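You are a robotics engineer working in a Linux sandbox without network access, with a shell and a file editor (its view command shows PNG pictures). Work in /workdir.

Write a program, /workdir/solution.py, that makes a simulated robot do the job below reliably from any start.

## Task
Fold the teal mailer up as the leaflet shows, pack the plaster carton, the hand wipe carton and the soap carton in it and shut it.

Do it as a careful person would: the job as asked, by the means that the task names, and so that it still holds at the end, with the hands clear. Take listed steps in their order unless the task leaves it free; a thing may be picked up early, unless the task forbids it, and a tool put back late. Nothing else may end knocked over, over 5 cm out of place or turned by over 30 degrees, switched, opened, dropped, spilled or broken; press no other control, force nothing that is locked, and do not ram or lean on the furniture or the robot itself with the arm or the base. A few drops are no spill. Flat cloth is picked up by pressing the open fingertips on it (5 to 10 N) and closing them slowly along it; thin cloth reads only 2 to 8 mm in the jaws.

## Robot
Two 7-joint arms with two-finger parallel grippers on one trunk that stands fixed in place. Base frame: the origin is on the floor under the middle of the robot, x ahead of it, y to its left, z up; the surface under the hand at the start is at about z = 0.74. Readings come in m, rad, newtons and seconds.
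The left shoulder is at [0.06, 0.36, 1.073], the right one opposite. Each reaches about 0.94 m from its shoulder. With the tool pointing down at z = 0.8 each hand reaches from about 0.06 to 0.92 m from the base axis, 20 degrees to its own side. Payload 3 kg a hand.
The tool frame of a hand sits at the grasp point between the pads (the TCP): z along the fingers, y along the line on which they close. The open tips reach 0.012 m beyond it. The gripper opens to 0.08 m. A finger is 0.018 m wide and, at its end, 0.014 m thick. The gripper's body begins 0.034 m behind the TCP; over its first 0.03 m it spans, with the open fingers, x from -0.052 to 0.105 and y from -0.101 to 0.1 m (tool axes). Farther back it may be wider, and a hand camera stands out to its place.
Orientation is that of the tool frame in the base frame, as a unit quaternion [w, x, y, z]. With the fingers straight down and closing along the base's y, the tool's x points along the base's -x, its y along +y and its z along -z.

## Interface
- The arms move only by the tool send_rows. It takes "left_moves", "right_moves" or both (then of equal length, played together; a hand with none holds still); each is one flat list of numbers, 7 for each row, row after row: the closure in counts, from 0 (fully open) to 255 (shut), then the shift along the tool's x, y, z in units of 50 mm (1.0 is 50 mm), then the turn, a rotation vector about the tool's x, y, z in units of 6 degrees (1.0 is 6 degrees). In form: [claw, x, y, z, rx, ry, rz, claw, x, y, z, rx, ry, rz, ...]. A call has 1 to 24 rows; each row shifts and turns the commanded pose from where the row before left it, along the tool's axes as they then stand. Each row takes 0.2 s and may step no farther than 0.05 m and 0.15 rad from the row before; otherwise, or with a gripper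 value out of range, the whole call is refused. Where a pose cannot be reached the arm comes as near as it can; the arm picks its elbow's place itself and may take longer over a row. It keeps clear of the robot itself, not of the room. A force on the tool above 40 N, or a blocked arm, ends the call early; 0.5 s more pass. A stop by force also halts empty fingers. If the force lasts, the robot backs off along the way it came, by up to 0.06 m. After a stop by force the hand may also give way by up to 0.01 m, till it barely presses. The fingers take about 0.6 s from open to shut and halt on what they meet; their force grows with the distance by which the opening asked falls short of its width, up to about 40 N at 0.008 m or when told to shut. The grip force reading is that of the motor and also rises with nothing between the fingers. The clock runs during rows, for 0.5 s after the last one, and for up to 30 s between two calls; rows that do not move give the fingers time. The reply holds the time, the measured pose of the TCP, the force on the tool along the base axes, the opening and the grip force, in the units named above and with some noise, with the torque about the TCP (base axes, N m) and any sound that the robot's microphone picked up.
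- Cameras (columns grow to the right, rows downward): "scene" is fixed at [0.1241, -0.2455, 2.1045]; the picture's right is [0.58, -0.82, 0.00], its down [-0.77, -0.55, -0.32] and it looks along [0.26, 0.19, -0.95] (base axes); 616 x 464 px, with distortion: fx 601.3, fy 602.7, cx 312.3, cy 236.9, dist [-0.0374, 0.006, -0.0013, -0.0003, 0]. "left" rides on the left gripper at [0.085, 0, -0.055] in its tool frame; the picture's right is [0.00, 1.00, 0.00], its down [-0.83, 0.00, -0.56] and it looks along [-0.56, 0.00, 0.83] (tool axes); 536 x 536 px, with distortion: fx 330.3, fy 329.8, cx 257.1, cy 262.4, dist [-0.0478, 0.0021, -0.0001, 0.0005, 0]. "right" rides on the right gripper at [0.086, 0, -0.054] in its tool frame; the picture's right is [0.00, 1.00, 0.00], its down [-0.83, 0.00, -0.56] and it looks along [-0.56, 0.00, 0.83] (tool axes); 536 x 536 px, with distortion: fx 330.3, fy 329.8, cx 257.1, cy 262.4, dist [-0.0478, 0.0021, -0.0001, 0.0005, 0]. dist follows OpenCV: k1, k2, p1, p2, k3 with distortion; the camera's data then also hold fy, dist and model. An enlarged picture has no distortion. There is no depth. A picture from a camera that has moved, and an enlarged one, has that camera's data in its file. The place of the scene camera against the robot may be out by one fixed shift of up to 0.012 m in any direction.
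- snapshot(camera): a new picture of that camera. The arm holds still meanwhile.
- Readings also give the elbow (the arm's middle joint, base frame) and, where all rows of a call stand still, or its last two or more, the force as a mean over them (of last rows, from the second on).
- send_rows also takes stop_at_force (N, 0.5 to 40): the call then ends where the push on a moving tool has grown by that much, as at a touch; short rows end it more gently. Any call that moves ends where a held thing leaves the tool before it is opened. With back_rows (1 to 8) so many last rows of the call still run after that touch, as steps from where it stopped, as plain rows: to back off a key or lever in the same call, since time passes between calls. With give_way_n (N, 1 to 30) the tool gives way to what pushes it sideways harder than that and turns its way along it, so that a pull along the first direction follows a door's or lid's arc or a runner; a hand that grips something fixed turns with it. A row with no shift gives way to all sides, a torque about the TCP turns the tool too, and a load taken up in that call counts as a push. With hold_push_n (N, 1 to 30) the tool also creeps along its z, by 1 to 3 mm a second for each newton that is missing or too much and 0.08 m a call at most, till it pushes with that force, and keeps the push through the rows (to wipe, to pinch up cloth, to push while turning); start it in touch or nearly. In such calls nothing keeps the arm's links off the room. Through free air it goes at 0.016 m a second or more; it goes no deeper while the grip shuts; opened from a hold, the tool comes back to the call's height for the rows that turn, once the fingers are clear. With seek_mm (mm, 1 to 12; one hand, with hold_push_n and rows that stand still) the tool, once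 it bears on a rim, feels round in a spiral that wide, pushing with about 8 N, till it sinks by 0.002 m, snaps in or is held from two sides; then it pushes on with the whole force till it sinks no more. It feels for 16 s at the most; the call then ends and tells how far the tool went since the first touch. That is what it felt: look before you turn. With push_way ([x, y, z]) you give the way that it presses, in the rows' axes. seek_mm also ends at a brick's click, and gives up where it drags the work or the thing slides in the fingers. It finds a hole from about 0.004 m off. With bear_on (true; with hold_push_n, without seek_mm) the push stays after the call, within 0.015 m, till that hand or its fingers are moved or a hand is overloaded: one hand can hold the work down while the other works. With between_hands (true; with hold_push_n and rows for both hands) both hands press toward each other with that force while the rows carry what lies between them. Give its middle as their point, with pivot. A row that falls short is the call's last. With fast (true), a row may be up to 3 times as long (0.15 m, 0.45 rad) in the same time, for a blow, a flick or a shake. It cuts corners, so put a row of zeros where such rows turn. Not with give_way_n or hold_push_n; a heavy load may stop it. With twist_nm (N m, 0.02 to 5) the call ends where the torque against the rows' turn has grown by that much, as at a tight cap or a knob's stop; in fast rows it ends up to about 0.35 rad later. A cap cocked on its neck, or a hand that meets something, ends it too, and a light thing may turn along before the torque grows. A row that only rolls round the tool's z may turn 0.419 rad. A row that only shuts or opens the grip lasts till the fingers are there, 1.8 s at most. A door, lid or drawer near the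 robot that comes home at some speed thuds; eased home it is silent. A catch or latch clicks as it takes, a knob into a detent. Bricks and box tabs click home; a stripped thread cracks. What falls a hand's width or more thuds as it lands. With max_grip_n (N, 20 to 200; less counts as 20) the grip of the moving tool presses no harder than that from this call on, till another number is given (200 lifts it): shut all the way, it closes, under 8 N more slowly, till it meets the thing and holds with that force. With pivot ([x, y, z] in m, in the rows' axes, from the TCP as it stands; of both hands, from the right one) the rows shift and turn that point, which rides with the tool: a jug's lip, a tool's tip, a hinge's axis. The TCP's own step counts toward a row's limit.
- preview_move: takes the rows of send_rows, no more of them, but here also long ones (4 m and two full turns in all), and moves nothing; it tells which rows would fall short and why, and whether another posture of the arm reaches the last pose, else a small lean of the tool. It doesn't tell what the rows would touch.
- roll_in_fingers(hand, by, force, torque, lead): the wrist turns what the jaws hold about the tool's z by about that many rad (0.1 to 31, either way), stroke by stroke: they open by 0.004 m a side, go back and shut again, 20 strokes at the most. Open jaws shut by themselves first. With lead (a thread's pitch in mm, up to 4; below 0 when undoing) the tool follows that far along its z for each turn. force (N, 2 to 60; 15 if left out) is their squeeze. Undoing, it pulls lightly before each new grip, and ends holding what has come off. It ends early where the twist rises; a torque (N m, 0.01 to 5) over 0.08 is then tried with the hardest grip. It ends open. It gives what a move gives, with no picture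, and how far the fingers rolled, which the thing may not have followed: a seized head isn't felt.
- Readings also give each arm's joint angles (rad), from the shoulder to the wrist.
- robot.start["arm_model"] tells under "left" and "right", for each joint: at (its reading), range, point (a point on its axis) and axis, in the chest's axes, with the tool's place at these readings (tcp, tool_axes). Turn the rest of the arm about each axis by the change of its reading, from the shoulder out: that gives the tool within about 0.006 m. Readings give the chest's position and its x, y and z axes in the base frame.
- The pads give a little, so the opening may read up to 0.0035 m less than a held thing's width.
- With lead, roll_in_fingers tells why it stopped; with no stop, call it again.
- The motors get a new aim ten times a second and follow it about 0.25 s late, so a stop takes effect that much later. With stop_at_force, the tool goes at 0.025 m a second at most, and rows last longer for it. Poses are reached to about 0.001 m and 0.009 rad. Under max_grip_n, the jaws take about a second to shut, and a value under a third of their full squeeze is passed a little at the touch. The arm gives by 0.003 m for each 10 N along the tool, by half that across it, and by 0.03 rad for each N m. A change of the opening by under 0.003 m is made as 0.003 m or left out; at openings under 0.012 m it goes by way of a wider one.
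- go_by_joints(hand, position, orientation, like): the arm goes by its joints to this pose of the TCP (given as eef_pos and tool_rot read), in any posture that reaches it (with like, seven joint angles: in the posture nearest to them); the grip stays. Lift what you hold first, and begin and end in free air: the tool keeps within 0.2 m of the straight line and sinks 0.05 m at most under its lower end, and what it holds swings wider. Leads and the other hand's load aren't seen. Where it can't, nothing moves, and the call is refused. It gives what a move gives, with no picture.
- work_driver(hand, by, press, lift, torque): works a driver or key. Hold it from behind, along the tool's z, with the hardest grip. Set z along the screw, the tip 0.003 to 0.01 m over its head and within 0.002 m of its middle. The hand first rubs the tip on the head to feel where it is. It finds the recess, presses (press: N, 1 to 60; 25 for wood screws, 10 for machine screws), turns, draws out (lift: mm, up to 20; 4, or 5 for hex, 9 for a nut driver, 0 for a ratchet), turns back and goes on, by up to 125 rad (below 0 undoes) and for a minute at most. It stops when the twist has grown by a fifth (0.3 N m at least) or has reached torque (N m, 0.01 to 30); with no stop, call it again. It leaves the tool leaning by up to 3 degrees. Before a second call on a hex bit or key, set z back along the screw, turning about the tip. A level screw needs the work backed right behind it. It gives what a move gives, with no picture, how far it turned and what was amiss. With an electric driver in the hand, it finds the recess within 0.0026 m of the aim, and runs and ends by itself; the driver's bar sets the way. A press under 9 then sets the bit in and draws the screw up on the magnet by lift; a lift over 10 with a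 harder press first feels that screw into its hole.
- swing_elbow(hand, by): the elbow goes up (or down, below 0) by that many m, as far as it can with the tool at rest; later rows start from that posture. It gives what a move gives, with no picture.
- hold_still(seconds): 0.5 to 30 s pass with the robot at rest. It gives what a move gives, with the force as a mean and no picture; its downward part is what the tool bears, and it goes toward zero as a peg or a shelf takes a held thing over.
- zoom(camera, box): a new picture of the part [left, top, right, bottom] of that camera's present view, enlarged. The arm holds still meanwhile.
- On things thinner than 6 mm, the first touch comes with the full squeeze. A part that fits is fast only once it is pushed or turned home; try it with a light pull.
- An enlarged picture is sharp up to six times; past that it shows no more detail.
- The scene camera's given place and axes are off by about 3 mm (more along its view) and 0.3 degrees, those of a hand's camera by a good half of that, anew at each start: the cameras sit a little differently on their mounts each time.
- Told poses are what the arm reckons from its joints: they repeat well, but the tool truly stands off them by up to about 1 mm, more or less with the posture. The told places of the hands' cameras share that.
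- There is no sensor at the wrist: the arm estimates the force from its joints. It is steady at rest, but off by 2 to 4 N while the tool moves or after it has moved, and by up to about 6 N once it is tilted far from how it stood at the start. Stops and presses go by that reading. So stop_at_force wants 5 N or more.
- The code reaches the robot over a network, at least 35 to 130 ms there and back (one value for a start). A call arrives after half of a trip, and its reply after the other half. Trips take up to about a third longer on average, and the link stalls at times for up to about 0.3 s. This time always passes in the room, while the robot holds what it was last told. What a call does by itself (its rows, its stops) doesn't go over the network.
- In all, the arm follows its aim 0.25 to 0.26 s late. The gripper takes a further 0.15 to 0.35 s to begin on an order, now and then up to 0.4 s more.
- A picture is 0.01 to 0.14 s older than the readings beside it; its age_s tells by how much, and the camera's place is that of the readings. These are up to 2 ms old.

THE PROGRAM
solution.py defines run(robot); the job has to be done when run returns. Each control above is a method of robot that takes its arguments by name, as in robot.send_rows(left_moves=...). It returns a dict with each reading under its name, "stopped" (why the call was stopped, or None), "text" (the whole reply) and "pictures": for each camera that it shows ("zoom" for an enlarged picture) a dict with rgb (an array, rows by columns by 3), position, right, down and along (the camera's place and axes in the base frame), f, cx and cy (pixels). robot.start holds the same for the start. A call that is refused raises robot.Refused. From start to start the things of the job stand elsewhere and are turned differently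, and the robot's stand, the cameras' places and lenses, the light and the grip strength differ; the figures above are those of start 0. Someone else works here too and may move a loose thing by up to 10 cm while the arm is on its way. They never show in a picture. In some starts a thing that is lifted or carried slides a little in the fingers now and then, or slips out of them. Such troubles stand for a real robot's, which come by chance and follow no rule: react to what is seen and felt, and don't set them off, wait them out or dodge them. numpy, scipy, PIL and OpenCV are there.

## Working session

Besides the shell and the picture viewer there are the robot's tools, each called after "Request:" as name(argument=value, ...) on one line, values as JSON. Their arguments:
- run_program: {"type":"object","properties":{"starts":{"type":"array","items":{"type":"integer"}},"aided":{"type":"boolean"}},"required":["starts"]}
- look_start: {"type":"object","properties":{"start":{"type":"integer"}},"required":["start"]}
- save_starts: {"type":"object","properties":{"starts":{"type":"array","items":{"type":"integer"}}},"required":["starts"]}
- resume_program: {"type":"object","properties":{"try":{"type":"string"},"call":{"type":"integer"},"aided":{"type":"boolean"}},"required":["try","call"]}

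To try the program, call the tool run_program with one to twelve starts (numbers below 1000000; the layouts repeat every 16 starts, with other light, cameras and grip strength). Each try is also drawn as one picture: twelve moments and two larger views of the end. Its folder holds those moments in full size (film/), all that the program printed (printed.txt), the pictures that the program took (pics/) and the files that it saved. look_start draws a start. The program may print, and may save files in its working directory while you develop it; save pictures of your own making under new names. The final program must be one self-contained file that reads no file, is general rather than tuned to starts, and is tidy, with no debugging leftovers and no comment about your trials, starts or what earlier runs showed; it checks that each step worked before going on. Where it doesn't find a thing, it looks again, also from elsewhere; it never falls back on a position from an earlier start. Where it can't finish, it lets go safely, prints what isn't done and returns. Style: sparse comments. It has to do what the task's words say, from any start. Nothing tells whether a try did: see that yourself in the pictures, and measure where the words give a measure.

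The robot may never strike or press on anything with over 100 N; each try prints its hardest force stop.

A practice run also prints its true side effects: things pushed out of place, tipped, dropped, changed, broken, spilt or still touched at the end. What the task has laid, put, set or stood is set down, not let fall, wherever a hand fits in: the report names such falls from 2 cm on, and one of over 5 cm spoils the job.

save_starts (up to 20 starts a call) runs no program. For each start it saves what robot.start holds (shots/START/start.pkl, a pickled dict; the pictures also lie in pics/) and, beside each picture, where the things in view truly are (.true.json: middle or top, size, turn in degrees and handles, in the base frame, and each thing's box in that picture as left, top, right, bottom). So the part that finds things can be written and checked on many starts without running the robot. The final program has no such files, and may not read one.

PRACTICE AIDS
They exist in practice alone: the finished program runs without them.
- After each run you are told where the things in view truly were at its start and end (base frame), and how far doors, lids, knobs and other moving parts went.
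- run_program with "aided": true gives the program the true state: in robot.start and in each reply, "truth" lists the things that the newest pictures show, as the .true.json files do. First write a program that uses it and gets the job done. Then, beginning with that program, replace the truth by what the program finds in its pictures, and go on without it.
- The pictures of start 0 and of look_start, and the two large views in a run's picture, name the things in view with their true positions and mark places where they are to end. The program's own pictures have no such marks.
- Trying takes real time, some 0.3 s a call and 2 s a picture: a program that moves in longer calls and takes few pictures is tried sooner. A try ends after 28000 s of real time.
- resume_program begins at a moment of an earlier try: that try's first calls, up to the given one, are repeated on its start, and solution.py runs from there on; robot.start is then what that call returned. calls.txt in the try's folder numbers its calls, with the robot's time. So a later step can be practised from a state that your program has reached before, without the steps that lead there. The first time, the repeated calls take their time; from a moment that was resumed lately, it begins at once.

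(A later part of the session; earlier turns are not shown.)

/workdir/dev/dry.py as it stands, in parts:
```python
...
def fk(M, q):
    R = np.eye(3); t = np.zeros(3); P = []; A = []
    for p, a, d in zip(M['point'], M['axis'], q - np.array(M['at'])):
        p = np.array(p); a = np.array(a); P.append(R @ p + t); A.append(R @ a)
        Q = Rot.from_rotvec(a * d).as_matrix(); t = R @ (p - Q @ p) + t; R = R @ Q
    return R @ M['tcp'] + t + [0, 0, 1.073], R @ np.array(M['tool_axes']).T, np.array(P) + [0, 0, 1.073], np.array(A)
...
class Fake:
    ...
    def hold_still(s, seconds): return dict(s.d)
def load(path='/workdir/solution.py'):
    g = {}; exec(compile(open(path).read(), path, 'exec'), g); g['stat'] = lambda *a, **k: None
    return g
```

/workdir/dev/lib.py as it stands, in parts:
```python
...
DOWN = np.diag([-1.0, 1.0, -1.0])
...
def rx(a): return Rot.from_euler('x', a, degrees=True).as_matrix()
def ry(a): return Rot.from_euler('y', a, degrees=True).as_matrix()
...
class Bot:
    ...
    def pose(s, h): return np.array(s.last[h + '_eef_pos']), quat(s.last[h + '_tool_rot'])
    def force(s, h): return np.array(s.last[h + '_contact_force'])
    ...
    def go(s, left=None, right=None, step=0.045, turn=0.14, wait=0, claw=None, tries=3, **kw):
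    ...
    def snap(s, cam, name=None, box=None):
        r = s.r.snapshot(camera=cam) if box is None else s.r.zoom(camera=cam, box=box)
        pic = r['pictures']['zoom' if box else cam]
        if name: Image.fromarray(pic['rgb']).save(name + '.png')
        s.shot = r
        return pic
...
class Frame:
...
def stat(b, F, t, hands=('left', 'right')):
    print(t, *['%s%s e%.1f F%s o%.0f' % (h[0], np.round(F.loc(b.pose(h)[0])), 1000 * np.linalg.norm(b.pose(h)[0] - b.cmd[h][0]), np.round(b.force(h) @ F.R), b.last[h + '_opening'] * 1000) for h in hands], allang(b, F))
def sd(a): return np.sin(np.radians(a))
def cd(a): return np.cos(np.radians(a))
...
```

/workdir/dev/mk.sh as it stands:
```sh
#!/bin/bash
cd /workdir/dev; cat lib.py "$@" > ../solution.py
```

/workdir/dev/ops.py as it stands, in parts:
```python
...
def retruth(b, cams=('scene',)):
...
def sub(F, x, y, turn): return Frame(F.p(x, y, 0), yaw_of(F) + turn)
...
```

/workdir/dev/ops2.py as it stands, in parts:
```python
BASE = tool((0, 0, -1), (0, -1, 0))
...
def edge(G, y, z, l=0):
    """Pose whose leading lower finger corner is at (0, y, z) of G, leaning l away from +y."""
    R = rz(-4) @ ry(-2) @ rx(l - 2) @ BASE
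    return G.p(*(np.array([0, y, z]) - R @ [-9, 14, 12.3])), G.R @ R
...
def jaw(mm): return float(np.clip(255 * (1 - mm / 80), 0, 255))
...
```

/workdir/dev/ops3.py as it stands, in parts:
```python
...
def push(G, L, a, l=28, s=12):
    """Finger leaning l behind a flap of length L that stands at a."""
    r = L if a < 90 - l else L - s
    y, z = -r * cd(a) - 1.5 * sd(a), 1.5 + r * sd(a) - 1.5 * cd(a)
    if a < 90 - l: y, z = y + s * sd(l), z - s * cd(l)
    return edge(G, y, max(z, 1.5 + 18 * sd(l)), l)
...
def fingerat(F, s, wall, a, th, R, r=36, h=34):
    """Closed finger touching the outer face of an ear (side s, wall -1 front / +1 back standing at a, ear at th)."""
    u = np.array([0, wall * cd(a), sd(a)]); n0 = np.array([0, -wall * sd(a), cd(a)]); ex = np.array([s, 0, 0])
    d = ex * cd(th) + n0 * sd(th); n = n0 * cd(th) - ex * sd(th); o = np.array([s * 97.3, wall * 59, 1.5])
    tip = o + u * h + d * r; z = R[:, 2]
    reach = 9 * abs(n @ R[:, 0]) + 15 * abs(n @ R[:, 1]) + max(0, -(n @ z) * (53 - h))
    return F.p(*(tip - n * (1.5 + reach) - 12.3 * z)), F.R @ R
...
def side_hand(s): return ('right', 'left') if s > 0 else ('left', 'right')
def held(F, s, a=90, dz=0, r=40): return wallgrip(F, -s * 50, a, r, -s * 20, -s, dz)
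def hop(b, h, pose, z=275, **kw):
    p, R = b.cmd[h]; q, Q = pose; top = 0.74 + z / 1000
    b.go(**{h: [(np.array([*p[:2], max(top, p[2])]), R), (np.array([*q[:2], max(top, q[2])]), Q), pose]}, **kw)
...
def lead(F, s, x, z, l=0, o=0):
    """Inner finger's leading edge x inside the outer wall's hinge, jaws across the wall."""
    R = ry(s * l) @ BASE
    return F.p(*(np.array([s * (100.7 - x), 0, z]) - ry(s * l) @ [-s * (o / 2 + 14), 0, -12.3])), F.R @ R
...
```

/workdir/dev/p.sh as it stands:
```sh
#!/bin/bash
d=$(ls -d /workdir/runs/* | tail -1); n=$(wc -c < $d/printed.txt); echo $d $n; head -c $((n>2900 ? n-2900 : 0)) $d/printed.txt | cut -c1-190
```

Request:
resume_program(try="056_start13", call=155, aided=true)

```text
start 13: the program ran to its end; ended at 286 s after 13 calls; force stops 0; side effects: refill box flap is still touched; picture: runs/057_start13/film.png
truly, at the start (base frame, m): teal mailer middle [0.502, -0.188, 0.741], turned -4.0 degrees; plaster carton middle [0.44, -0.409, 0.748], turned 51.0 degrees; teal mailer inside top [0.502, -0.184, 0.743], turned -4.0 degrees; hand wipe carton middle [0.551, -0.38, 0.748], turned -34.0 degrees; soap carton middle [0.475, 0.255, 0.748], turned -96.0 degrees; teal mailer front wall middle [0.496, -0.276, 0.741], turned to 0.0 degrees (shut 90.0, open 0.0); teal mailer tuck flap middle [0.519, 0.068, 0.741], turned to -0.0 degrees (shut 90.0, open 0.0); teal mailer left front ear middle [0.373, -0.267, 0.741], turned to -0.0 degrees (shut 90.0, open 0.0); teal mailer lid middle [0.513, -0.014, 0.741], turned to -0.0 degrees (shut 90.0, open 0.0); teal mailer left lid wing middle [0.403, -0.006, 0.741], turned to 0.0 degrees (shut 90.0, open 0.0); teal mailer right front ear middle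 [0.619, -0.283, 0.741], turned to -0.0 degrees (shut 90.0, open 0.0); teal mailer back wall middle [0.508, -0.1, 0.741], turned to -0.0 degrees (shut 90.0, open 0.0); teal mailer right lid wing middle [0.624, -0.02, 0.741], turned to 0.0 degrees (shut 90.0, open 0.0); teal mailer left back ear middle [0.384, -0.094, 0.741], turned to 0.0 degrees (shut 90.0, open 0.0); teal mailer left outer wall middle [0.372, -0.18, 0.741], turned to -0.0 degrees (shut 90.0, open 0.0); teal mailer left wall top middle [0.34, -0.178, 0.741], turned to -0.0 degrees (shut 90.0, open 0.0)
truly, at the end (base frame, m): teal mailer middle [0.524, -0.061, 0.742], turned -91.0 degrees; teal mailer inside top [0.528, -0.061, 0.744], turned -91.0 degrees; hand wipe carton middle [0.551, -0.38, 0.748], turned -34.0 degrees; soap carton middle [0.42, 0.33, 0.748], turned -180.0 degrees; teal mailer tuck flap middle [0.627, -0.064, 0.926], turned to 53.1 degrees (shut 90.0, open 0.0); teal mailer right inner wall middle [0.523, -0.172, 0.801], turned to 66.5 degrees (shut 90.0, open 0.0); teal mailer right wall top middle [0.522, -0.199, 0.789], turned to 47.0 degrees (shut 90.0, open 0.0); teal mailer right front ear middle [0.486, -0.162, 0.772], turned to 81.0 degrees (shut 90.0, open 0.0); teal mailer right back ear middle [0.558, -0.162, 0.771], turned to 83.1 degrees (shut 90.0, open 0.0); teal mailer right outer wall middle [0.523, -0.181, 0.764], turned to 49.6 degrees (shut 90.0, open 0.0); teal mailer lid middle [0.613, -0.063, 0.852], turned to -22.3 degrees (shut 90.0, open 0.0); teal mailer right lid wing middle [0.611, -0.174, 0.853], turned to 0.7 degrees (shut 90.0, open 0.0); teal mailer left lid wing middle [0.615, 0.048, 0.854], turned to 0.1 degrees (shut 90.0, open 0.0); teal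 mailer front wall middle [0.462, -0.061, 0.77], turned to 83.2 degrees (shut 90.0, open 0.0); teal mailer back wall middle [0.585, -0.062, 0.772], turned to 85.8 degrees (shut 90.0, open 0.0); teal mailer left back ear middle [0.588, 0.061, 0.771], turned to -0.9 degrees (shut 90.0, open 0.0)
truly, parts that move: teal mailer front wall turns from 90 (shut) to 0 (open) degrees: 0 at the start, 0 to 83.6 on the way, 83.2 at the end; teal mailer tuck flap turns from 90 (shut) to 0 (open) degrees: -0 at the start, -0 to 54.3 on the way, 53.1 at the end; teal mailer left front ear turns from 90 (shut) to 0 (open) degrees: -0 at the start, -0 to -0 on the way, -0 at the end; teal mailer lid turns from 90 (shut) to 0 (open) degrees: -0 at the start, -22.3 to -0 on the way, -22.3 at the end; teal mailer left lid wing turns from 90 (shut) to 0 (open) degrees: 0 at the start, 0 to 0.1 on the way, 0.1 at the end; teal mailer right front ear turns from 90 (shut) to 0 (open) degrees: -0 at the start, -0 to 91.4 on the way, 81 at the end; teal mailer back wall turns from 90 (shut) to 0 (open) degrees: -0 at the start, -0 to 85.8 on the way, 85.8 at the end; teal mailer right lid wing turns from 90 (shut) to 0 (open) degrees: 0 at the start, 0 to 0.7 on the way, 0.7 at the end
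open r[94. -4. 29.] e3.5 F[3. 1. 9.] o24 F=83 B=83 Lid=-19 T=53 rfe=90 lbe=-1 rbe=90 ro=90 rt=69 ri=108 rw=1 M[-4. -0.  3.] -0 t1
lifted r[93. -5. 35.] e6.2 F[-2.  1. -2.] o24 F=83 B=83 Lid=-21 T=54 rfe=89 lbe=-1 rbe=89 ro=89 rt=61 ri=100 rw=1 M[1. 1. 3.] 1 t1
26 r[92. -4. 27.] e6.4 F[ 3. -6. 28.] o25 F=83 B=83 Lid=-19 T=52 rfe=89 lbe=-1 rbe=89 ro=89 rt=82 ri=80 rw=1 M[1. 1. 2.] 1 t0
14 r[94. -3. 28.] e6.8 F[-2. -7. 30.] o19 F=83 B=83 Lid=-19 T=52 rfe=89 lbe=-1 rbe=89 ro=89 rt=81 ri=86 rw=1 M[1. 2. 2.] 1 t0
26 r[93. -3. 28.] e7.0 F[ 6. -5. 28.] o27 F=83 B=84 Lid=-19 T=52 rfe=90 lbe=-1 rbe=90 ro=90 rt=81 ri=87 rw=1 M[0. 3. 2.] 1 t0
14 r[94. -3. 27.] e6.6 F[-5. -3. 24.] o19 F=84 B=84 Lid=-19 T=52 rfe=89 lbe=-1 rbe=89 ro=89 rt=82 ri=86 rw=1 M[0. 3. 2.] 1 t0
26 r[93. -3. 27.] e6.8 F[ 5. -4. 28.] o26 F=84 B=84 Lid=-19 T=52 rfe=90 lbe=-1 rbe=89 ro=89 rt=82 ri=86 rw=1 M[0. 3. 2.] -0 t0
14 r[94. -3. 28.] e7.0 F[-5. -1. 26.] o19 F=84 B=84 Lid=-19 T=52 rfe=89 lbe=-1 rbe=89 ro=89 rt=82 ri=85 rw=1 M[0. 3. 2.] 1 t0
shut r[94. -3. 28.] e7.6 F[-9. -1. 26.] o19 F=84 B=84 Lid=-19 T=52 rfe=89 lbe=-1 rbe=89 ro=89 rt=82 ri=86 rw=1 M[0. 3. 2.] 1 t0
open r[93. -3. 28.] e5.2 F[ 3. -1. 22.] o24 F=84 B=84 Lid=-19 T=52 rfe=89 lbe=-1 rbe=89 ro=89 rt=82 ri=86 rw=1 M[0. 3. 2.] 1 t0
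away r[ 93.  -5. 104.] e5.4 F[-0. -0. -2.] o24 F=83 B=86 Lid=-22 T=53 rfe=81 lbe=-1 rbe=83 ro=50 rt=47 ri=66 rw=1 M[-1.  3.  2.] -0 t0
```

```bash
cd /workdir; cat > dev/e24.py <<'E'
def run(robot):
    b = Bot(robot); F = retruth(b); b.claw['left'] = 255; b.claw['right'] = 255; s = 1; h = 'right'
    p, R = b.pose(h); p = p - [0, 0, 0.005]
    b.cmd[h] = p, R
    def at(o, dz): return p - [0, 0, dz / 1000], R
    b.go(right=at(14, 0), claw=jaw(14), wait=4); stat(b, F, 'open', [h])
    for dz in (2, 4, 6, 8):
        b.go(right=at(14, dz), step=0.002, wait=2); stat(b, F, dz, [h])
    b.go(right=at(9, 8), claw=255, wait=4); stat(b, F, 'shut', [h])
    b.go(right=at(24, 6), claw=jaw(26), wait=4); stat(b, F, 'open', [h])
    b.go(right=at(24, -80), step=0.01); stat(b, F, 'away', [h])
E
dev/mk.sh ops.py ops2.py ops3.py e24.py
```

```text
(no output)
```

Request:
resume_program(try="056_start13", call=155, aided=true)

```text
start 13: the program ran to its end; ended at 281 s after 11 calls; force stops 1, the hardest at 40 N; side effects: refill box flap is still touched; picture: runs/058_start13/film.png
truly, at the start (base frame, m): teal mailer middle [0.502, -0.188, 0.741], turned -4.0 degrees; plaster carton middle [0.44, -0.409, 0.748], turned 51.0 degrees; teal mailer inside top [0.502, -0.184, 0.743], turned -4.0 degrees; hand wipe carton middle [0.551, -0.38, 0.748], turned -34.0 degrees; soap carton middle [0.475, 0.255, 0.748], turned -96.0 degrees; teal mailer front wall middle [0.496, -0.276, 0.741], turned to 0.0 degrees (shut 90.0, open 0.0); teal mailer tuck flap middle [0.519, 0.068, 0.741], turned to -0.0 degrees (shut 90.0, open 0.0); teal mailer left front ear middle [0.373, -0.267, 0.741], turned to -0.0 degrees (shut 90.0, open 0.0); teal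 mailer lid middle [0.513, -0.014, 0.741], turned to -0.0 degrees (shut 90.0, open 0.0); teal mailer left lid wing middle [0.403, -0.006, 0.741], turned to 0.0 degrees (shut 90.0, open 0.0); teal mailer right front ear middle [0.619, -0.283, 0.741], turned to -0.0 degrees (shut 90.0, open 0.0); teal mailer back wall middle [0.508, -0.1, 0.741], turned to -0.0 degrees (shut 90.0, open 0.0); teal mailer right lid wing middle [0.624, -0.02, 0.741], turned to 0.0 degrees (shut 90.0, open 0.0); teal mailer left back ear middle [0.384, -0.094, 0.741], turned to 0.0 degrees (shut 90.0, open 0.0); teal mailer left outer wall middle [0.372, -0.18, 0.741], turned to -0.0 degrees (shut 90.0, open 0.0); teal mailer left wall top middle [0.34, -0.178, 0.741], turned to -0.0 degrees (shut 90.0, open 0.0)
truly, at the end (base frame, m): teal mailer middle [0.526, -0.062, 0.742], turned -91.0 degrees; teal mailer inside top [0.53, -0.062, 0.743], turned -91.0 degrees; hand wipe carton middle [0.551, -0.38, 0.748], turned -34.0 degrees; soap carton middle [0.42, 0.33, 0.748], turned -180.0 degrees; teal mailer right wall top middle [0.525, -0.16, 0.8], turned to 82.6 degrees (shut 90.0, open 0.0); teal mailer tuck flap middle [0.626, -0.064, 0.926], turned to 53.0 degrees (shut 90.0, open 0.0); teal mailer right inner wall middle [0.525, -0.156, 0.772], turned to 96.6 degrees (shut 90.0, open 0.0); teal mailer right outer wall middle [0.524, -0.164, 0.771], turned to 89.5 degrees (shut 90.0, open 0.0); teal mailer right front ear middle [0.49, -0.16, 0.77], turned to 89.5 degrees (shut 90.0, open 0.0); teal mailer right back ear middle [0.559, -0.161, 0.77], turned to 89.5 degrees (shut 90.0, open 0.0); teal mailer lid middle [0.613, -0.064, 0.851], turned to -23.6 degrees (shut 90.0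, open 0.0); teal mailer right lid wing middle [0.612, -0.175, 0.852], turned to 0.7 degrees (shut 90.0, open 0.0); teal mailer left lid wing middle [0.615, 0.047, 0.853], turned to 0.1 degrees (shut 90.0, open 0.0); teal mailer front wall middle [0.465, -0.062, 0.771], turned to 87.4 degrees (shut 90.0, open 0.0); teal mailer back wall middle [0.586, -0.063, 0.771], turned to 87.4 degrees (shut 90.0, open 0.0); teal mailer left back ear middle [0.588, 0.06, 0.77], turned to -0.9 degrees (shut 90.0, open 0.0)
truly, parts that move: teal mailer front wall turns from 90 (shut) to 0 (open) degrees: 0 at the start, 0 to 87.4 on the way, 87.4 at the end; teal mailer tuck flap turns from 90 (shut) to 0 (open) degrees: -0 at the start, -0 to 53.2 on the way, 53 at the end; teal mailer left front ear turns from 90 (shut) to 0 (open) degrees: -0 at the start, -0 to -0 on the way, -0 at the end; teal mailer lid turns from 90 (shut) to 0 (open) degrees: -0 at the start, -23.6 to -0 on the way, -23.6 at the end; teal mailer left lid wing turns from 90 (shut) to 0 (open) degrees: 0 at the start, 0 to 0.1 on the way, 0.1 at the end; teal mailer right front ear turns from 90 (shut) to 0 (open) degrees: -0 at the start, -0 to 90 on the way, 89.5 at the end; teal mailer back wall turns from 90 (shut) to 0 (open) degrees: -0 at the start, -0 to 87.4 on the way, 87.4 at the end; teal mailer right lid wing turns from 90 (shut) to 0 (open) degrees: 0 at the start, 0 to 0.7 on the way, 0.7 at the end
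open r[98. -3. 30.] e5.7 F[-1.  0.  0.] o14 F=83 B=83 Lid=-20 T=53 rfe=90 lbe=-1 rbe=90 ro=90 rt=68 ri=108 rw=1 M[0. 1. 2.] -0 t1
2 r[98. -3. 29.] e6.6 F[-3.  1. 14.] o14 F=83 B=83 Lid=-19 T=53 rfe=90 lbe=-1 rbe=90 ro=90 rt=70 ri=106 rw=1 M[0. 0. 2.] -0 t0
4 r[98. -3. 29.] e8.6 F[-2. -1. 19.] o14 F=83 B=83 Lid=-19 T=52 rfe=90 lbe=-1 rbe=90 ro=90 rt=70 ri=106 rw=1 M[0. 0. 2.] -0 t0
6 r[98. -3. 29.] e10.6 F[-2. -3. 23.] o14 F=83 B=83 Lid=-19 T=52 rfe=90 lbe=-1 rbe=90 ro=90 rt=70 ri=106 rw=1 M[0. 0. 2.] -0 t0
8 r[98. -3. 29.] e12.5 F[-1. -5. 29.] o14 F=83 B=83 Lid=-19 T=52 rfe=90 lbe=-1 rbe=90 ro=90 rt=70 ri=106 rw=1 M[0. 1. 2.] -0 t0
STOPPED t=274 row 1 (right hand): the force on the tool passed its limit at 40 N (t
shut r[98. -2. 29.] e12.7 F[ 5. -8. 31.] o9 F=83 B=83 Lid=-19 T=52 rfe=90 lbe=-1 rbe=90 ro=90 rt=71 ri=109 rw=1 M[0. 1. 2.] -0 t0
  NOTE heard: click, click
open r[97. -2. 27.] e9.6 F[ 2. -4. 22.] o26 F=84 B=84 Lid=-20 T=53 rfe=90 lbe=-1 rbe=90 ro=90 rt=81 ri=99 rw=1 M[0. 1. 2.] -0 t0
away r[ 98.  -4. 105.] e0.6 F[ 0.  0. -2.] o26 F=87 B=87 Lid=-24 T=53 rfe=90 lbe=-1 rbe=90 ro=90 rt=83 ri=97 rw=1 M[0. 5. 2.] -0 t0
```

```bash
cd /workdir
cat > dev/ops4.py <<'E'
def op_ear(b, F, s, wall, R, a, top=150):
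    h = side_hand(s)[0]
    def at(th, dz=0):
        p, Q = fingerat(F, s, wall, a, th, R); return p + [0, 0, dz / 1000], Q
    p, Q = at(-12); out = F.R @ [s * 0.045, 0, 0]
    b.go(**{h: [(p + out + [0, 0, 0.07], Q), (p + out, Q), (p, Q)]}, claw=255)
    b.go(**{h: [at(t) for t in [*np.linspace(0, 90, 7), *np.linspace(90, top, 7)[1:]]]})
    b.last = b.r.hold_still(seconds=4); stat(b, F, top, [h])
    b.go(**{h: [at(t) for t in np.linspace(top, 50, 7)[1:]] + [at(50, 70)]}); stat(b, F, 'off', [h])
def op_ears(b, F, s, fa=90, ba=87):
    h = side_hand(s)[0]
    hop(b, h, F.at(s * 210, -70, 160), claw=255)
    op_ear(b, F, s, -1, ry(s * 18) @ BASE, fa)
    op_ear(b, F, s, 1, rx(22) @ ry(s * 20) @ BASE, ba)
    b.go(**{h: F.at(s * 210, -70, 160)})
def op_side1(b, F, s, fa=90):
    h, H = side_hand(s); G = sub(F, s * 100.7, -31 - 14 * s, s * 90); L = 125
    b.go(**{H: held(F, s, fa, dz=42), h: [edge(G, -150, 110, 28), edge(G, -150, 20, 28)]}); b.snap('scene'); stat(b, F, 'lifted', [H])
    b.go(**{h: [edge(G, -135, 10.5, 28), push(G, L, 9, s=15), push(G, L, 14, s=15)]}, step=0.008)
    b.go(**{H: [held(F, s, fa, z) for z in (30, 20, 12, 6, 2, 0, -2)]}); stat(b, F, 'down')
    for a0, a1 in ((14, 45), (45, 88)):
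        b.go(**{h: [push(G, L - max(0, a - 14) * 0.2, a, s=15) for a in np.linspace(a0, a1, 8)]}); stat(b, F, a1, [h])
    b.go(**{h: [push(G, L - 12, a, s=15) for a in np.linspace(88, 36, 7)] + [edge(G, -125, 75, 28)]}); stat(b, F, 'off', [h])
def op_side2(b, F, s):
    h, H = side_hand(s)
    def at(a): return lead(F, s, -123 * cd(a), 123 * sd(a) - 15, 20)
    def roll(f, o): return lead(F, s, 3 + 49 * sd(f), 61 + 49 * cd(f), np.interp(f, [0, 45], [20, 0]), o)
    def over(o, z): return lead(F, s, 14 + o - 2.5 - (o - 9) * 0.17, z, 0, o)
    b.go(**{h: [lead(F, s, -125, 90, 20), at(33)] + [at(a) for a in np.linspace(33, 88, 8)] + [roll(f, 0) for f in (10, 20, 30, 45)]})
    b.go(**{h: [roll(45, o) for o in (12, 24, 36, 46)]}, claw=jaw(46), wait=2)
    b.go(**{h: [roll(f, 46) for f in (55, 65, 75, 85)]}); stat(b, F, 85, [h])
    b.go(**{h: over(46, 24)}, step=0.006, tries=0); stat(b, F, 'down', [h])
    if b.last['stopped'] or b.force(h)[2] > 15: return
    b.go(**{h: [over(o, 24) for o in (36, 26, 16, 9)]}, claw=255, wait=2); stat(b, F, 'shut', [h])
    for k in range(4):
        b.go(**{h: over(9, 9 - k)}, step=0.002, tries=0); stat(b, F, 'press', [h]); t = b.last['text']
        b.go(**{h: over(9, 9 - k)}, claw=jaw(26), wait=3); stat(b, F, 'open', [h]); t += b.last['text']
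        if 'click' in t: break
        b.go(**{h: over(9, 22)}, claw=255, wait=3); stat(b, F, 'shut', [h])
    b.go(**{h: over(9, 110)}, claw=jaw(26)); stat(b, F, 'away', [h])
E
cat > dev/e25.py <<'E'
def run(robot):
    b = Bot(robot); F = retruth(b); b.claw['left'] = 255
    p, R = b.cmd['left']; b.go(left=(p, R), claw=jaw(50), wait=3); b.go(left=(p - R[:, 2] * 0.07, R)); hop(b, 'left', F.at(-300, -70, 275))
    F = retruth(b); H = 'right'; a = 87.4
    hop(b, H, held(F, -1, a, r=110), z=200, claw=jaw(40)); b.go(**{H: held(F, -1, a)}, step=0.02)
    b.go(**{H: held(F, -1, a)}, claw=255, wait=3); b.go(**{H: held(F, -1, a, dz=-3)}, step=0.002); b.snap('scene'); stat(b, F, 'grip')
    op_ears(b, F, -1, a, a); op_side1(b, F, -1, a); op_side2(b, F, -1); b.snap('scene'); stat(b, F, 'end')
E
dev/mk.sh ops.py ops2.py ops3.py ops4.py e25.py; tail -1 runs/058_start13/calls.txt
```

```text
166 280.6 s send_rows
```

Request:
resume_program(try="058_start13", call=166, aided=true)

```text
start 13: the program crashed; ended at 339 s after 29 calls; force stops 1, the hardest at 40 N; side effects: refill box front is still touched; picture: runs/059_start13/film.png
truly, at the start (base frame, m): teal mailer middle [0.502, -0.188, 0.741], turned -4.0 degrees; plaster carton middle [0.44, -0.409, 0.748], turned 51.0 degrees; teal mailer inside top [0.502, -0.184, 0.743], turned -4.0 degrees; hand wipe carton middle [0.551, -0.38, 0.748], turned -34.0 degrees; soap carton middle [0.475, 0.255, 0.748], turned -96.0 degrees; teal mailer front wall middle [0.496, -0.276, 0.741], turned to 0.0 degrees (shut 90.0, open 0.0); teal mailer tuck flap middle [0.519, 0.068, 0.741], turned to -0.0 degrees (shut 90.0, open 0.0); teal mailer left front ear middle [0.373, -0.267, 0.741],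 turned to -0.0 degrees (shut 90.0, open 0.0); teal mailer lid middle [0.513, -0.014, 0.741], turned to -0.0 degrees (shut 90.0, open 0.0); teal mailer left lid wing middle [0.403, -0.006, 0.741], turned to 0.0 degrees (shut 90.0, open 0.0); teal mailer right front ear middle [0.619, -0.283, 0.741], turned to -0.0 degrees (shut 90.0, open 0.0); teal mailer back wall middle [0.508, -0.1, 0.741], turned to -0.0 degrees (shut 90.0, open 0.0); teal mailer right lid wing middle [0.624, -0.02, 0.741], turned to 0.0 degrees (shut 90.0, open 0.0); teal mailer left back ear middle [0.384, -0.094, 0.741], turned to 0.0 degrees (shut 90.0, open 0.0); teal mailer left outer wall middle [0.372, -0.18, 0.741], turned to -0.0 degrees (shut 90.0, open 0.0); teal mailer left wall top middle [0.34, -0.178, 0.741], turned to -0.0 degrees (shut 90.0, open 0.0)
truly, at the end (base frame, m): teal mailer middle [0.527, -0.063, 0.742], turned -91.0 degrees; teal mailer inside top [0.531, -0.063, 0.744], turned -91.0 degrees; hand wipe carton middle [0.551, -0.38, 0.748], turned -34.0 degrees; soap carton middle [0.42, 0.33, 0.748], turned -180.0 degrees; teal mailer front wall middle [0.466, -0.062, 0.77], turned to 88.0 degrees (shut 90.0, open 0.0); teal mailer right front ear middle [0.491, -0.16, 0.77], turned to 89.5 degrees (shut 90.0, open 0.0); teal mailer right inner wall middle [0.525, -0.157, 0.772], turned to 96.7 degrees (shut 90.0, open 0.0); teal mailer right wall top middle [0.525, -0.161, 0.8], turned to 82.5 degrees (shut 90.0, open 0.0); teal mailer right outer wall middle [0.525, -0.164, 0.771], turned to 89.5 degrees (shut 90.0, open 0.0); teal mailer left lid wing middle [0.616, 0.047, 0.852], turned to -1.3 degrees (shut 90.0, open 0.0); teal mailer left front ear middle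 [0.479, 0.058, 0.77], turned to 26.1 degrees (shut 90.0, open 0.0); teal mailer right back ear middle [0.559, -0.161, 0.771], turned to 89.5 degrees (shut 90.0, open 0.0); teal mailer left outer wall middle [0.528, 0.067, 0.742], turned to 0.3 degrees (shut 90.0, open 0.0); teal mailer back wall middle [0.586, -0.064, 0.772], turned to 87.9 degrees (shut 90.0, open 0.0); teal mailer lid middle [0.613, -0.064, 0.852], turned to -25.4 degrees (shut 90.0, open 0.0); teal mailer tuck flap middle [0.631, -0.064, 0.927], turned to 46.7 degrees (shut 90.0, open 0.0)
truly, parts that move: teal mailer front wall turns from 90 (shut) to 0 (open) degrees: 0 at the start, 0 to 88 on the way, 88 at the end; teal mailer tuck flap turns from 90 (shut) to 0 (open) degrees: -0 at the start, -0 to 53.2 on the way, 46.7 at the end; teal mailer left front ear turns from 90 (shut) to 0 (open) degrees: -0 at the start, -5.1 to 49.7 on the way, 26.1 at the end; teal mailer lid turns from 90 (shut) to 0 (open) degrees: -0 at the start, -25.4 to -0 on the way, -25.4 at the end; teal mailer left lid wing turns from 90 (shut) to 0 (open) degrees: 0 at the start, -1.3 to 0.1 on the way, -1.3 at the end; teal mailer right front ear turns from 90 (shut) to 0 (open) degrees: -0 at the start, -0 to 90 on the way, 89.5 at the end; teal mailer back wall turns from 90 (shut) to 0 (open) degrees: -0 at the start, -0 to 87.9 on the way, 87.9 at the end; teal mailer right lid wing turns from 90 (shut) to 0 (open) degrees: 0 at the start, 0 to 0.7 on the way, 0.7 at the end
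eet the other arm; short by 0.017 m and 0.0 rad)
150 l[-153.   81.   45.] e0.0 F[-1. -0.  1.] o0 F=88 rfe=90 lbe=-1 rbe=90 ro=90 rt=83 ri=97 lw=-1 M[0. 1. 2.] -0 t0
  NOTE left hand out of reach, approached as far as the arm can: row 1 (row 1: the arm would meet the other arm; short by 0.03 m and 0.0 rad)
off l[-153.   81.   45.] e0.0 F[-1. -0.  1.] o0 F=88 rfe=90 lbe=-1 rbe=90 ro=90 rt=83 ri=97 lw=-1 M[0. 1. 2.] -0 t0
lifted r[ 50. -61.  83.] e0.4 F[ 0. -0. -2.] o2 F=88 B=88 lfe=26 rfe=90 rbe=90 ro=90 rt=83 ri=97 M[-1.  0. 44.] -0 t0
down l[-230.  -30.   24.] e0.3 F[-1.  1. -1.] o0 r[ 50. -60.  41.] e2.0 F[-1. -1.  4.] o2 F=88 B=88 lfe=26 rfe=90 rbe=90 lo=2 lt=10 li=9 ro=90 rt=83 ri=97 M[-1.  0.  3.] 1 t1
45 l[-192.  -29.   80.] e1.4 F[-1.  1. -1.] o0 F=88 lfe=26 rfe=90 lbe=1 rbe=90 lt=24 li=-1 ro=90 rt=82 ri=97 M[0. 1. 2.] -0 t1
88 l[-119.  -29.  104.] e1.1 F[-2.  1.  0.] o0 F=88 lfe=26 rfe=90 lbe=1 rbe=90 lt=24 li=-1 ro=90 rt=82 ri=97 M[0. 1. 2.] -0 t1
off l[-239.  -29.   83.] e1.2 F[1. 1. 0.] o0 F=88 B=88 lfe=26 rfe=90 rbe=90 lt=24 li=-1 ro=90 rt=82 ri=97 M[0. 1. 2.] -0 t1
  NOTE left hand out of reach, approached as far as the arm can: row 22 (row 22: the arm would meet the other arm; short by 0.007 m and 0.035 rad)
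Traceback (most recent call last):
  File "solution.py", line 477, in run
    op_ears(b, F, -1, a, a); op_side1(b, F, -1, a); op_side2(b, F, -1); b.snap('scene'); stat(b, F, 'end')
                                                    ~~~~~~~~^^^^^^^^^^
  File "solution.py", line 459, in op_side2
    b.go(**{h: [lead(F, s, -125, 90, 20), at(33)] + [at(a) for a in np.linspace(33, 88, 8)] + [roll(f, 0) for f in (10, 20, 30, 45)]})
    ~~~~^^^^^^^^^^^^^^^^^^^^^^^^^^^^^^^^^^^^^^^^^^^^^^^^^^^^^^^^^^^^^^^^^^^^^^^^^^^^^^^^^^^^^^^^^^^^^^^^^^^^^^^^^^^^^^^^^^^^^^^^^^^^^^
  File "solution.py", line 58, in go
    why = s.send({h: w[i:i + 24] for h, w in ways.items()}, **kw)
  File "solution.py", line 37, in send
    s.last = s.r.send_rows(**args, **kw)
             ~~~~~~~~~~~~~^^^^^^^^^^^^^^
Refused: row 1 steps farther than a row can; nothing moved
```

```bash
cd /workdir; dev/p.sh; python3 - <<'E'
from PIL import Image
im=Image.open('runs/059_start13/film.png'); im.crop((0,0,1280,600)).save('tmp/a.png')
E
cat runs/059_start13/calls.txt | sed -n '167,200p' | tr '\n' ';'
```

```text
/workdir/runs/059_start13 3438
grip l[-300.  -71.  275.] e0.8 F[-0.  0. -0.] o50 r[ 50. -60.  41.] e2.8 F[ 1. -2.  8.] o2 F=88 B=88 Lid=-24 lfe=-5 rfe=90 lbe=-1 rbe=90 ro=90 rt=83 ri=97 rw=1 M[-1.  1.  2.] -0 t0
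  NOTE left hand out of reach, approached as far as the arm can: row 6 (row 6: the arm would meet the other arm; short by 0.011 m and 0.0 rad)
150 l[-135.  -39.   48.] e0.1 F[-1. -2.  0.] o0 F=88 lfe=50 rfe=90 lbe=-1 rbe=90 ro=90 rt=83 ri=97 M[1. 4. 2.] -1 t1
  NOTE left hand out of reach, approached as far as the arm can: row 1 (row 1: the arm would meet
167 280.6 s snapshot;168 282.8 s send_rows;169 283.8 s send_rows;170 287.3 s send_rows;171 287.4 s snapshot;172 291.3 s send_rows;173 292.7 s send_rows;174 294.5 s send_rows;175 295.4 s send_rows;176 295.5 s snapshot;177 298.5 s send_rows;178 302.7 s send_rows;179 305.0 s send_rows;180 309.5 s hold_still;181 310.3 s send_rows;182 312.2 s send_rows;183 313.0 s send_rows;184 317.6 s hold_still;185 318.3 s send_rows;186 319.9 s send_rows;187 323.4 s send_rows;188 323.5 s snapshot;189 325.4 s send_rows;190 327.4 s send_rows;191 329.6 s send_rows;192 331.7 s send_rows;193 334.1 s send_rows;194 339.0 s send_rows;
```

View /workdir/tmp/a.png

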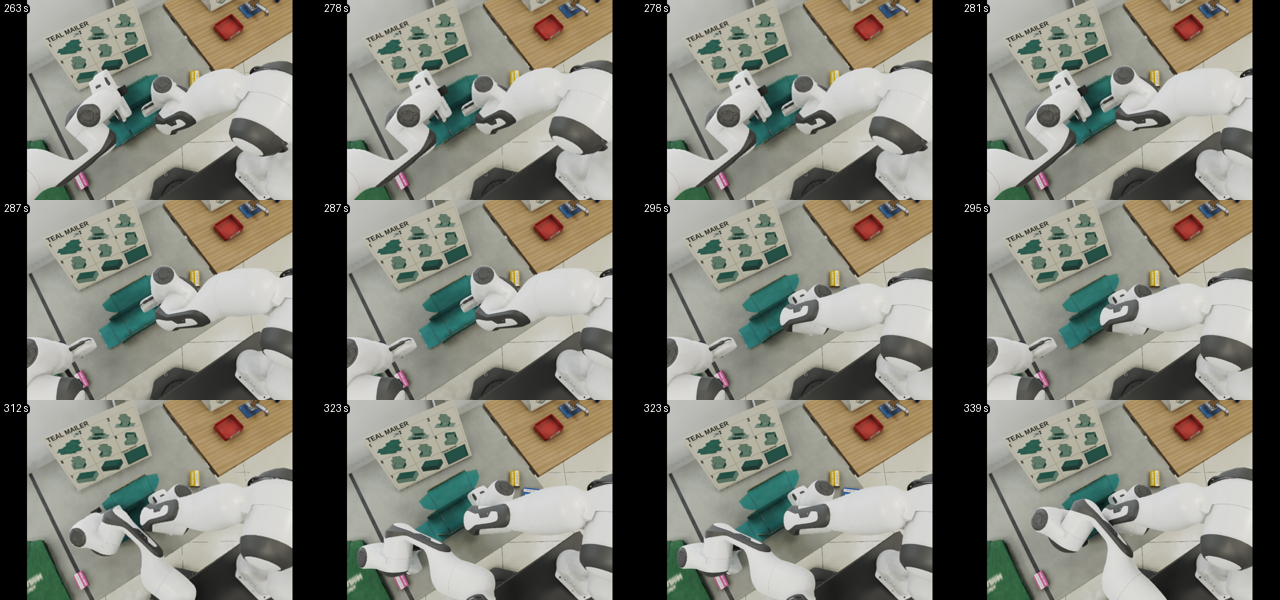

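```bash
cd /workdir/dev; python3 - <<'E'
import pickle, numpy as np
np.set_printoptions(precision=3, suppress=True, linewidth=200)
s=pickle.load(open('../shots/13/start.pkl','rb'))
for h in ('left','right'):
    M=s['arm_model'][h]
    for k,v in M.items(): print(h,k,np.array(v).tolist())
for n in range(16):
    s=pickle.load(open('../shots/%d/start.pkl'%n,'rb')); print(n, np.array(s['left_joint angles']), np.array(s['right_joint angles']), s['chest position'] if 'chest position' in s else [k for k in s if 'chest' in k])
E
python3 - <<'E'
from PIL import Image
import glob
f=sorted(glob.glob('/workdir/runs/059_start13/film/*'))
a=Image.open(f[8]); b=Image.open(f[11]); im=Image.new('RGB',(a.width*2,a.height)); im.paste(a,(0,0)); im.paste(b,(a.width,0)); im.save('/workdir/tmp/a.png'); print(a.size)
E
```

```text
left at [0.53756, -0.02705, 0.09058, 2.22006, 0.00297, 0.94824, 0.62657]
left range [[-2.86234, 2.86234], [-1.72788, 1.72788], [-2.86234, 2.86234], [0.10472, 3.03687], [-2.86234, 2.86234], [-0.57596, 3.12414], [-3.64774, 2.07694]]
left point [[0.06, 0.36, 0.0], [0.06, 0.36, 0.0], [0.0526, 0.3644, 0.3159], [0.1194, 0.3159, 0.3181], [0.411, 0.1047, 0.1613], [0.411, 0.1047, 0.1613], [0.4823, 0.0531, 0.0543]]
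left axis [[0.0, 0.0, -1.0], [0.512, 0.859, 0.0], [0.0233, -0.0139, -0.9996], [0.5875, 0.8092, 0.0025], [-0.6583, 0.4762, 0.5829], [0.5861, 0.8102, 0.0], [-0.0002, 0.0002, 1.0]]
left slides [False, False, False, False, False, False, False]
left tcp [0.4823, 0.0531, -0.0457]
left tool_axes [[-1.0, -0.0003, -0.0002], [-0.0003, 1.0, -0.0002], [0.0002, -0.0002, -1.0]]
right at [-0.10228, -0.30491, 0.01902, 2.63964, 0.00785, 0.80721, -0.08919]
right range [[-2.86234, 2.86234], [-1.72788, 1.72788], [-2.86234, 2.86234], [0.10472, 3.03687], [-2.86234, 2.86234], [-0.57596, 3.12414], [-3.64774, 2.07694]]
right point [[0.06, -0.36, 0.0], [0.06, -0.36, 0.0], [-0.0344, -0.3503, 0.3014], [0.0441, -0.3568, 0.3262], [0.3771, -0.3861, 0.1201], [0.3771, -0.3861, 0.1201], [0.4648, -0.394, 0.0131]]
right axis [[0.0, 0.0, 1.0], [0.1022, 0.9948, 0.0], [-0.2987, 0.0307, 0.9539], [0.0841, 0.9964, -0.0057], [0.7192, -0.0647, -0.6917], [0.0894, 0.996, -0.0001], [-0.0003, -0.0001, -1.0]]
right slides [False, False, False, False, False, False, False]
right tcp [0.4647, -0.394, -0.0869]
right tool_axes [[-1.0, 0.0003, 0.0003], [0.0003, 1.0, -0.0001], [-0.0003, -0.0001, -1.0]]
0 [ 0.552 -0.253  0.168  2.321  0.047  1.068  0.691] [-0.117 -0.452  0.016  2.653  0.009  0.941 -0.108] [-0.0002, 0.0001, 1.073]
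1 [ 0.614 -0.218  0.127  2.304  0.031  1.056  0.723] [-0.117 -0.452  0.017  2.655  0.009  0.939 -0.106] [-0.0001, 0.0001, 1.073]
2 [ 0.508 -0.059  0.096  2.258  0.007  0.942  0.6  ] [-0.105 -0.166  0.005  2.363  0.002  0.944 -0.101] [-0.0001, -0.0001, 1.073]
3 [ 0.667  0.066 -0.017  2.236  0.002  0.84   0.649] [-0.119 -0.562 -0.007  2.669 -0.003  1.033 -0.124] [0.0, 0.0, 1.0729]
4 [ 0.695  0.442  0.082  1.703 -0.042  0.998  0.792] [-0.307 -0.583 -0.019  2.608 -0.012  1.117 -0.318] [-0.0001, 0.0, 1.0729]
5 [ 0.208 -0.272  0.157  2.429  0.051  0.983  0.332] [ 0.082 -0.012  0.021  2.204  0.     0.949  0.101] [-0.0003, 0.0002, 1.073]
6 [ 0.454  0.37   0.075  1.656 -0.03   1.115  0.538] [-0.157 -0.527  0.012  2.674  0.007  0.995 -0.152] [0.0001, -0.0, 1.0731]
7 [ 0.508 -0.106  0.08   2.253  0.01   0.995  0.581] [-0.164 -0.26  -0.003  2.356 -0.002  1.045 -0.168] [-0.0002, 0.0, 1.073]
8 [ 0.503  0.148  0.113  2.089 -0.019  0.904  0.632] [-0.07  -0.143  0.009  2.367  0.002  0.916 -0.065] [0.0001, -0.0, 1.0729]
9 [ 0.038 -0.159  0.063  2.236  0.012  1.063  0.096] [ 0.192 -0.192  0.089  2.264  0.019  1.068  0.269] [0.0, -0.0001, 1.0731]
10 [ 0.171 -0.024  0.084  2.145  0.002  1.019  0.255] [0.089 0.012 0.073 2.075 0.    1.054 0.162] [0.0001, 0.0001, 1.0729]
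11 [ 0.08  -0.271  0.105  2.539  0.035  0.873  0.159] [ 0.319  0.075  0.089  2.121 -0.009  0.946  0.412] [0.0001, -0.0, 1.0729]
12 [ 0.119  0.236  0.072  2.002 -0.021  0.906  0.202] [ 0.136 -0.089  0.093  2.217  0.01   1.014  0.223] [0.0, 0.0, 1.0731]
13 [ 0.538 -0.028  0.091  2.22   0.003  0.948  0.627] [-0.103 -0.305  0.019  2.639  0.007  0.806 -0.089] [-0.0001, 0.0001, 1.073]
14 [ 0.438 -0.079  0.094  2.15   0.009  1.07   0.527] [ 0.087  0.136  0.007  2.138 -0.002  0.866  0.094] [0.0, 0.0, 1.0729]
15 [ 0.202  0.147  0.11   2.051 -0.021  0.942  0.323] [ 0.019 -0.079  0.038  2.295  0.003  0.925  0.054] [-0.0001, 0.0, 1.073]
(640, 400)
```

View /workdir/tmp/a.png

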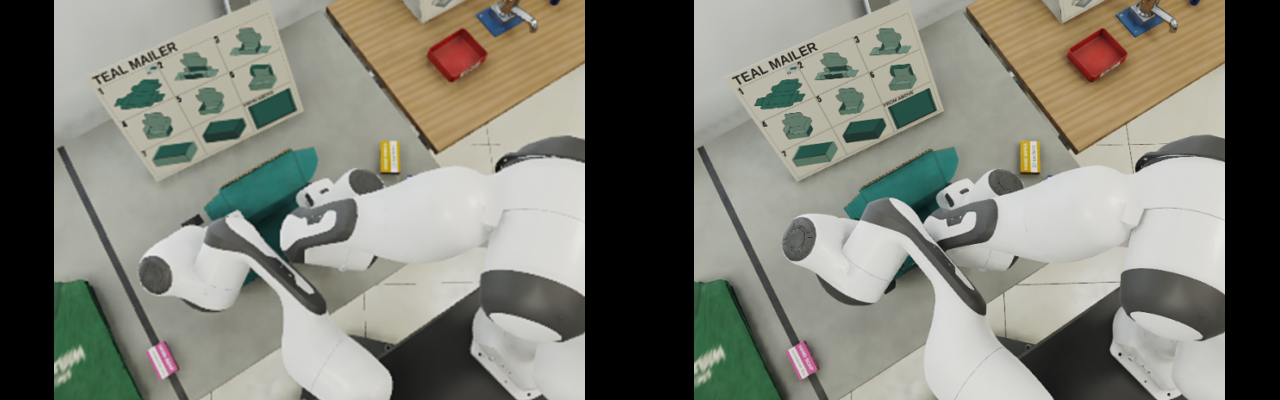

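```bash
cd /workdir/dev; cat > arm.py <<'E'
import pickle, numpy as np
from scipy.spatial.transform import Rotation as Rot
from dry import fk
M = pickle.load(open('/workdir/shots/13/start.pkl', 'rb'))['arm_model']
M['right']['range'][6] = [-2.07694, 3.64774]
SG = {'left': 1, 'right': -1}
def swivel(h, P):
    S, E, W = P[0], P[3], P[4]; n = (W - S) / np.linalg.norm(W - S); up = np.array([0, 0, 1.]) - n * n[2]; up /= np.linalg.norm(up)
    return np.arctan2((E - S) @ np.cross(up, n) * SG[h], (E - S) @ up)
def ik(h, p, R, sw, q=None):
    q = np.array([-0.9, 0.6, 1.5, 2.2, -0.5, 1.0, 0.0]) if q is None else q.copy()
    def err(q):
        x, Q, P, A = fk(M[h], q); return np.r_[p - x, Rot.from_matrix(R @ Q.T).as_rotvec() * 0.3, (np.radians(sw) - swivel(h, P)) * 0.2], x, P, A
    for i in range(60):
        e, x, P, A = err(q)
        if np.linalg.norm(e) < 2e-4: break
        js = [(e[6] - err(q + 1e-4 * np.eye(7)[k])[0][6]) / 1e-4 for k in range(7)]
        J = np.vstack([np.cross(A, x - P).T, A.T * 0.3, js]); d = J.T @ np.linalg.solve(J @ J.T + 2e-4 * np.eye(7), e); q = q + d * min(1, 0.4 / abs(d).max())
    lo, hi = np.array(M[h]['range']).T; q[6] = (q[6] - (lo[6] + hi[6]) / 2 + np.pi) % (2 * np.pi) - np.pi + (lo[6] + hi[6]) / 2
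    return q, np.linalg.norm(e), np.minimum(q - lo, hi - q)
def caps(h, q):
    x, Q, P, A = fk(M[h], q); E, W = P[3], P[4]; f = A[4] * np.sign(A[4] @ (W - E)); n = -SG[h] * A[5]; z = Q[:, 2]
    return {'upper': (P[0], P[2], .065), 'elbow': (E - .06 * A[3], E + .06 * A[3], .06), 'fore': (W - .38 * f, W - .22 * f, .06), 'brk': (W - .18 * f + .065 * n, W + .085 * n, .04), 'w6': (W - .01 * n, W + .085 * n, .048), 'w7': (x - .26 * z, x - .12 * z, .048)}
def segd(a, b, c, d):
    t = np.linspace(0, 1, 12)[:, None]; return np.linalg.norm((a + t * (b - a))[:, None] - (c + t * (d - c))[None], axis=2).min()
def gap(ql, qr):
    return min((round(1000 * (segd(a[0], a[1], b[0], b[1]) - a[2] - b[2])), m, n) for m, a in caps('left', ql).items() for n, b in caps('right', qr).items())
E
cat > d2.py <<'E'
from dry import load
from arm import *
g = load(); globals().update({k: v for k, v in g.items() if k not in ('ik',) and k[:2] != '__'})
F = Frame((0.526, -0.062), -90)
for s in (-1, 1):
  h, H = side_hand(s)
  W = {'fe50': fingerat(F, s, -1, 88, 50, ry(s * 18) @ BASE), 'fe150': fingerat(F, s, -1, 88, 150, ry(s * 18) @ BASE), 'be150': fingerat(F, s, 1, 88, 150, rx(22) @ ry(s * 20) @ BASE), 'roll': lead(F, s, 52, 24, 0, 46), 'roll20': lead(F, s, 3, 110, 20, 0)}
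  for sw in (0, 20, 40, 55):
    qH, e, m = ik(H, *held(F, s), sw); print(s, sw, 'holder', qH.round(2), m.min().round(2), m.argmin() + 1, end=' | ')
    for n, P in W.items():
        q, e, m = ik(h, *P, sw); print(n, gap(*((q, qH) if h == 'left' else (qH, q))), 'j%d %.2f' % (m.argmin() + 1, m.min()) if m.min() < .3 else '', 'ERR' if e > .001 else '', end=' ')
    print()
for h in ('left', 'right'): print(h, ik(h, np.array([0.5, SG[h] * 0.2, 0.98]), DOWN, 40)[0])
E
python3 d2.py
```

```text
-1 0 holder [ 0.59  0.41 -0.    2.42  1.19  0.31 -2.13] -0.05 7 | fe50 (13, 'w6', 'w6')   fe150 (-34, 'w6', 'w6')   be150 (74, 'w7', 'w6')   roll (-6, 'w6', 'w6')   roll20 (31, 'w6', 'w6')   
-1 20 holder [-0.28  0.54  0.69  2.53 -0.04  0.06 -1.22] 0.5 4 | fe50 (166, 'w6', 'w6')   fe150 (113, 'w7', 'w7')   be150 (118, 'w7', 'w7') j7 0.07  roll (90, 'w7', 'w7')   roll20 (149, 'w6', 'w6')   
-1 40 holder [-0.72  0.86  0.94  2.41 -1.22  0.33 -0.37] 0.62 4 | fe50 (171, 'w7', 'w7')   fe150 (113, 'w7', 'w7')   be150 (118, 'w7', 'w7') j7 0.26  roll (90, 'w7', 'w7')   roll20 (169, 'w7', 'w7')   
-1 55 holder [-0.88  1.09  1.08  2.39 -1.43  0.56 -0.28] 0.64 2 | fe50 (171, 'w7', 'w7')   fe150 (113, 'w7', 'w7')   be150 (118, 'w7', 'w7')   roll (90, 'w7', 'w7')   roll20 (169, 'w7', 'w7')   
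1 0 holder [ 0.78  0.52  0.    2.22  1.05  0.28 -1.79] 0.81 4 | fe50 (31, 'w6', 'w6')   fe150 (-16, 'w6', 'w6')   be150 (99, 'w6', 'w7') j6 0.20  roll (-20, 'w6', 'w6')   roll20 (55, 'w6', 'w6')   
1 20 holder [ 0.03  0.65  0.58  2.31 -0.3   0.1  -0.79] 0.68 6 | fe50 (171, 'w7', 'w7')   fe150 (113, 'w7', 'w7')   be150 (118, 'w7', 'w7')   roll (90, 'w7', 'w7')   roll20 (169, 'w7', 'w7')   
1 40 holder [-0.36  0.92  0.89  2.21 -1.18  0.36 -0.18] 0.81 2 | fe50 (171, 'w7', 'w7')   fe150 (113, 'w7', 'w7')   be150 (118, 'w7', 'w7')   roll (90, 'w7', 'w7')   roll20 (169, 'w7', 'w7')   
1 55 holder [-0.52  1.13  1.06  2.18 -1.41  0.57 -0.09] 0.6 2 | fe50 (171, 'w7', 'w7')   fe150 (113, 'w7', 'w7')   be150 (118, 'w7', 'w7')   roll (90, 'w7', 'w7')   roll20 (169, 'w7', 'w7')   
left [-1.3394  0.6785  1.7466  2.3967 -0.7933  1.0495  0.9239]
right [-1.3397  0.6784  1.7465  2.3969 -0.7931  1.0494  0.9237]
```

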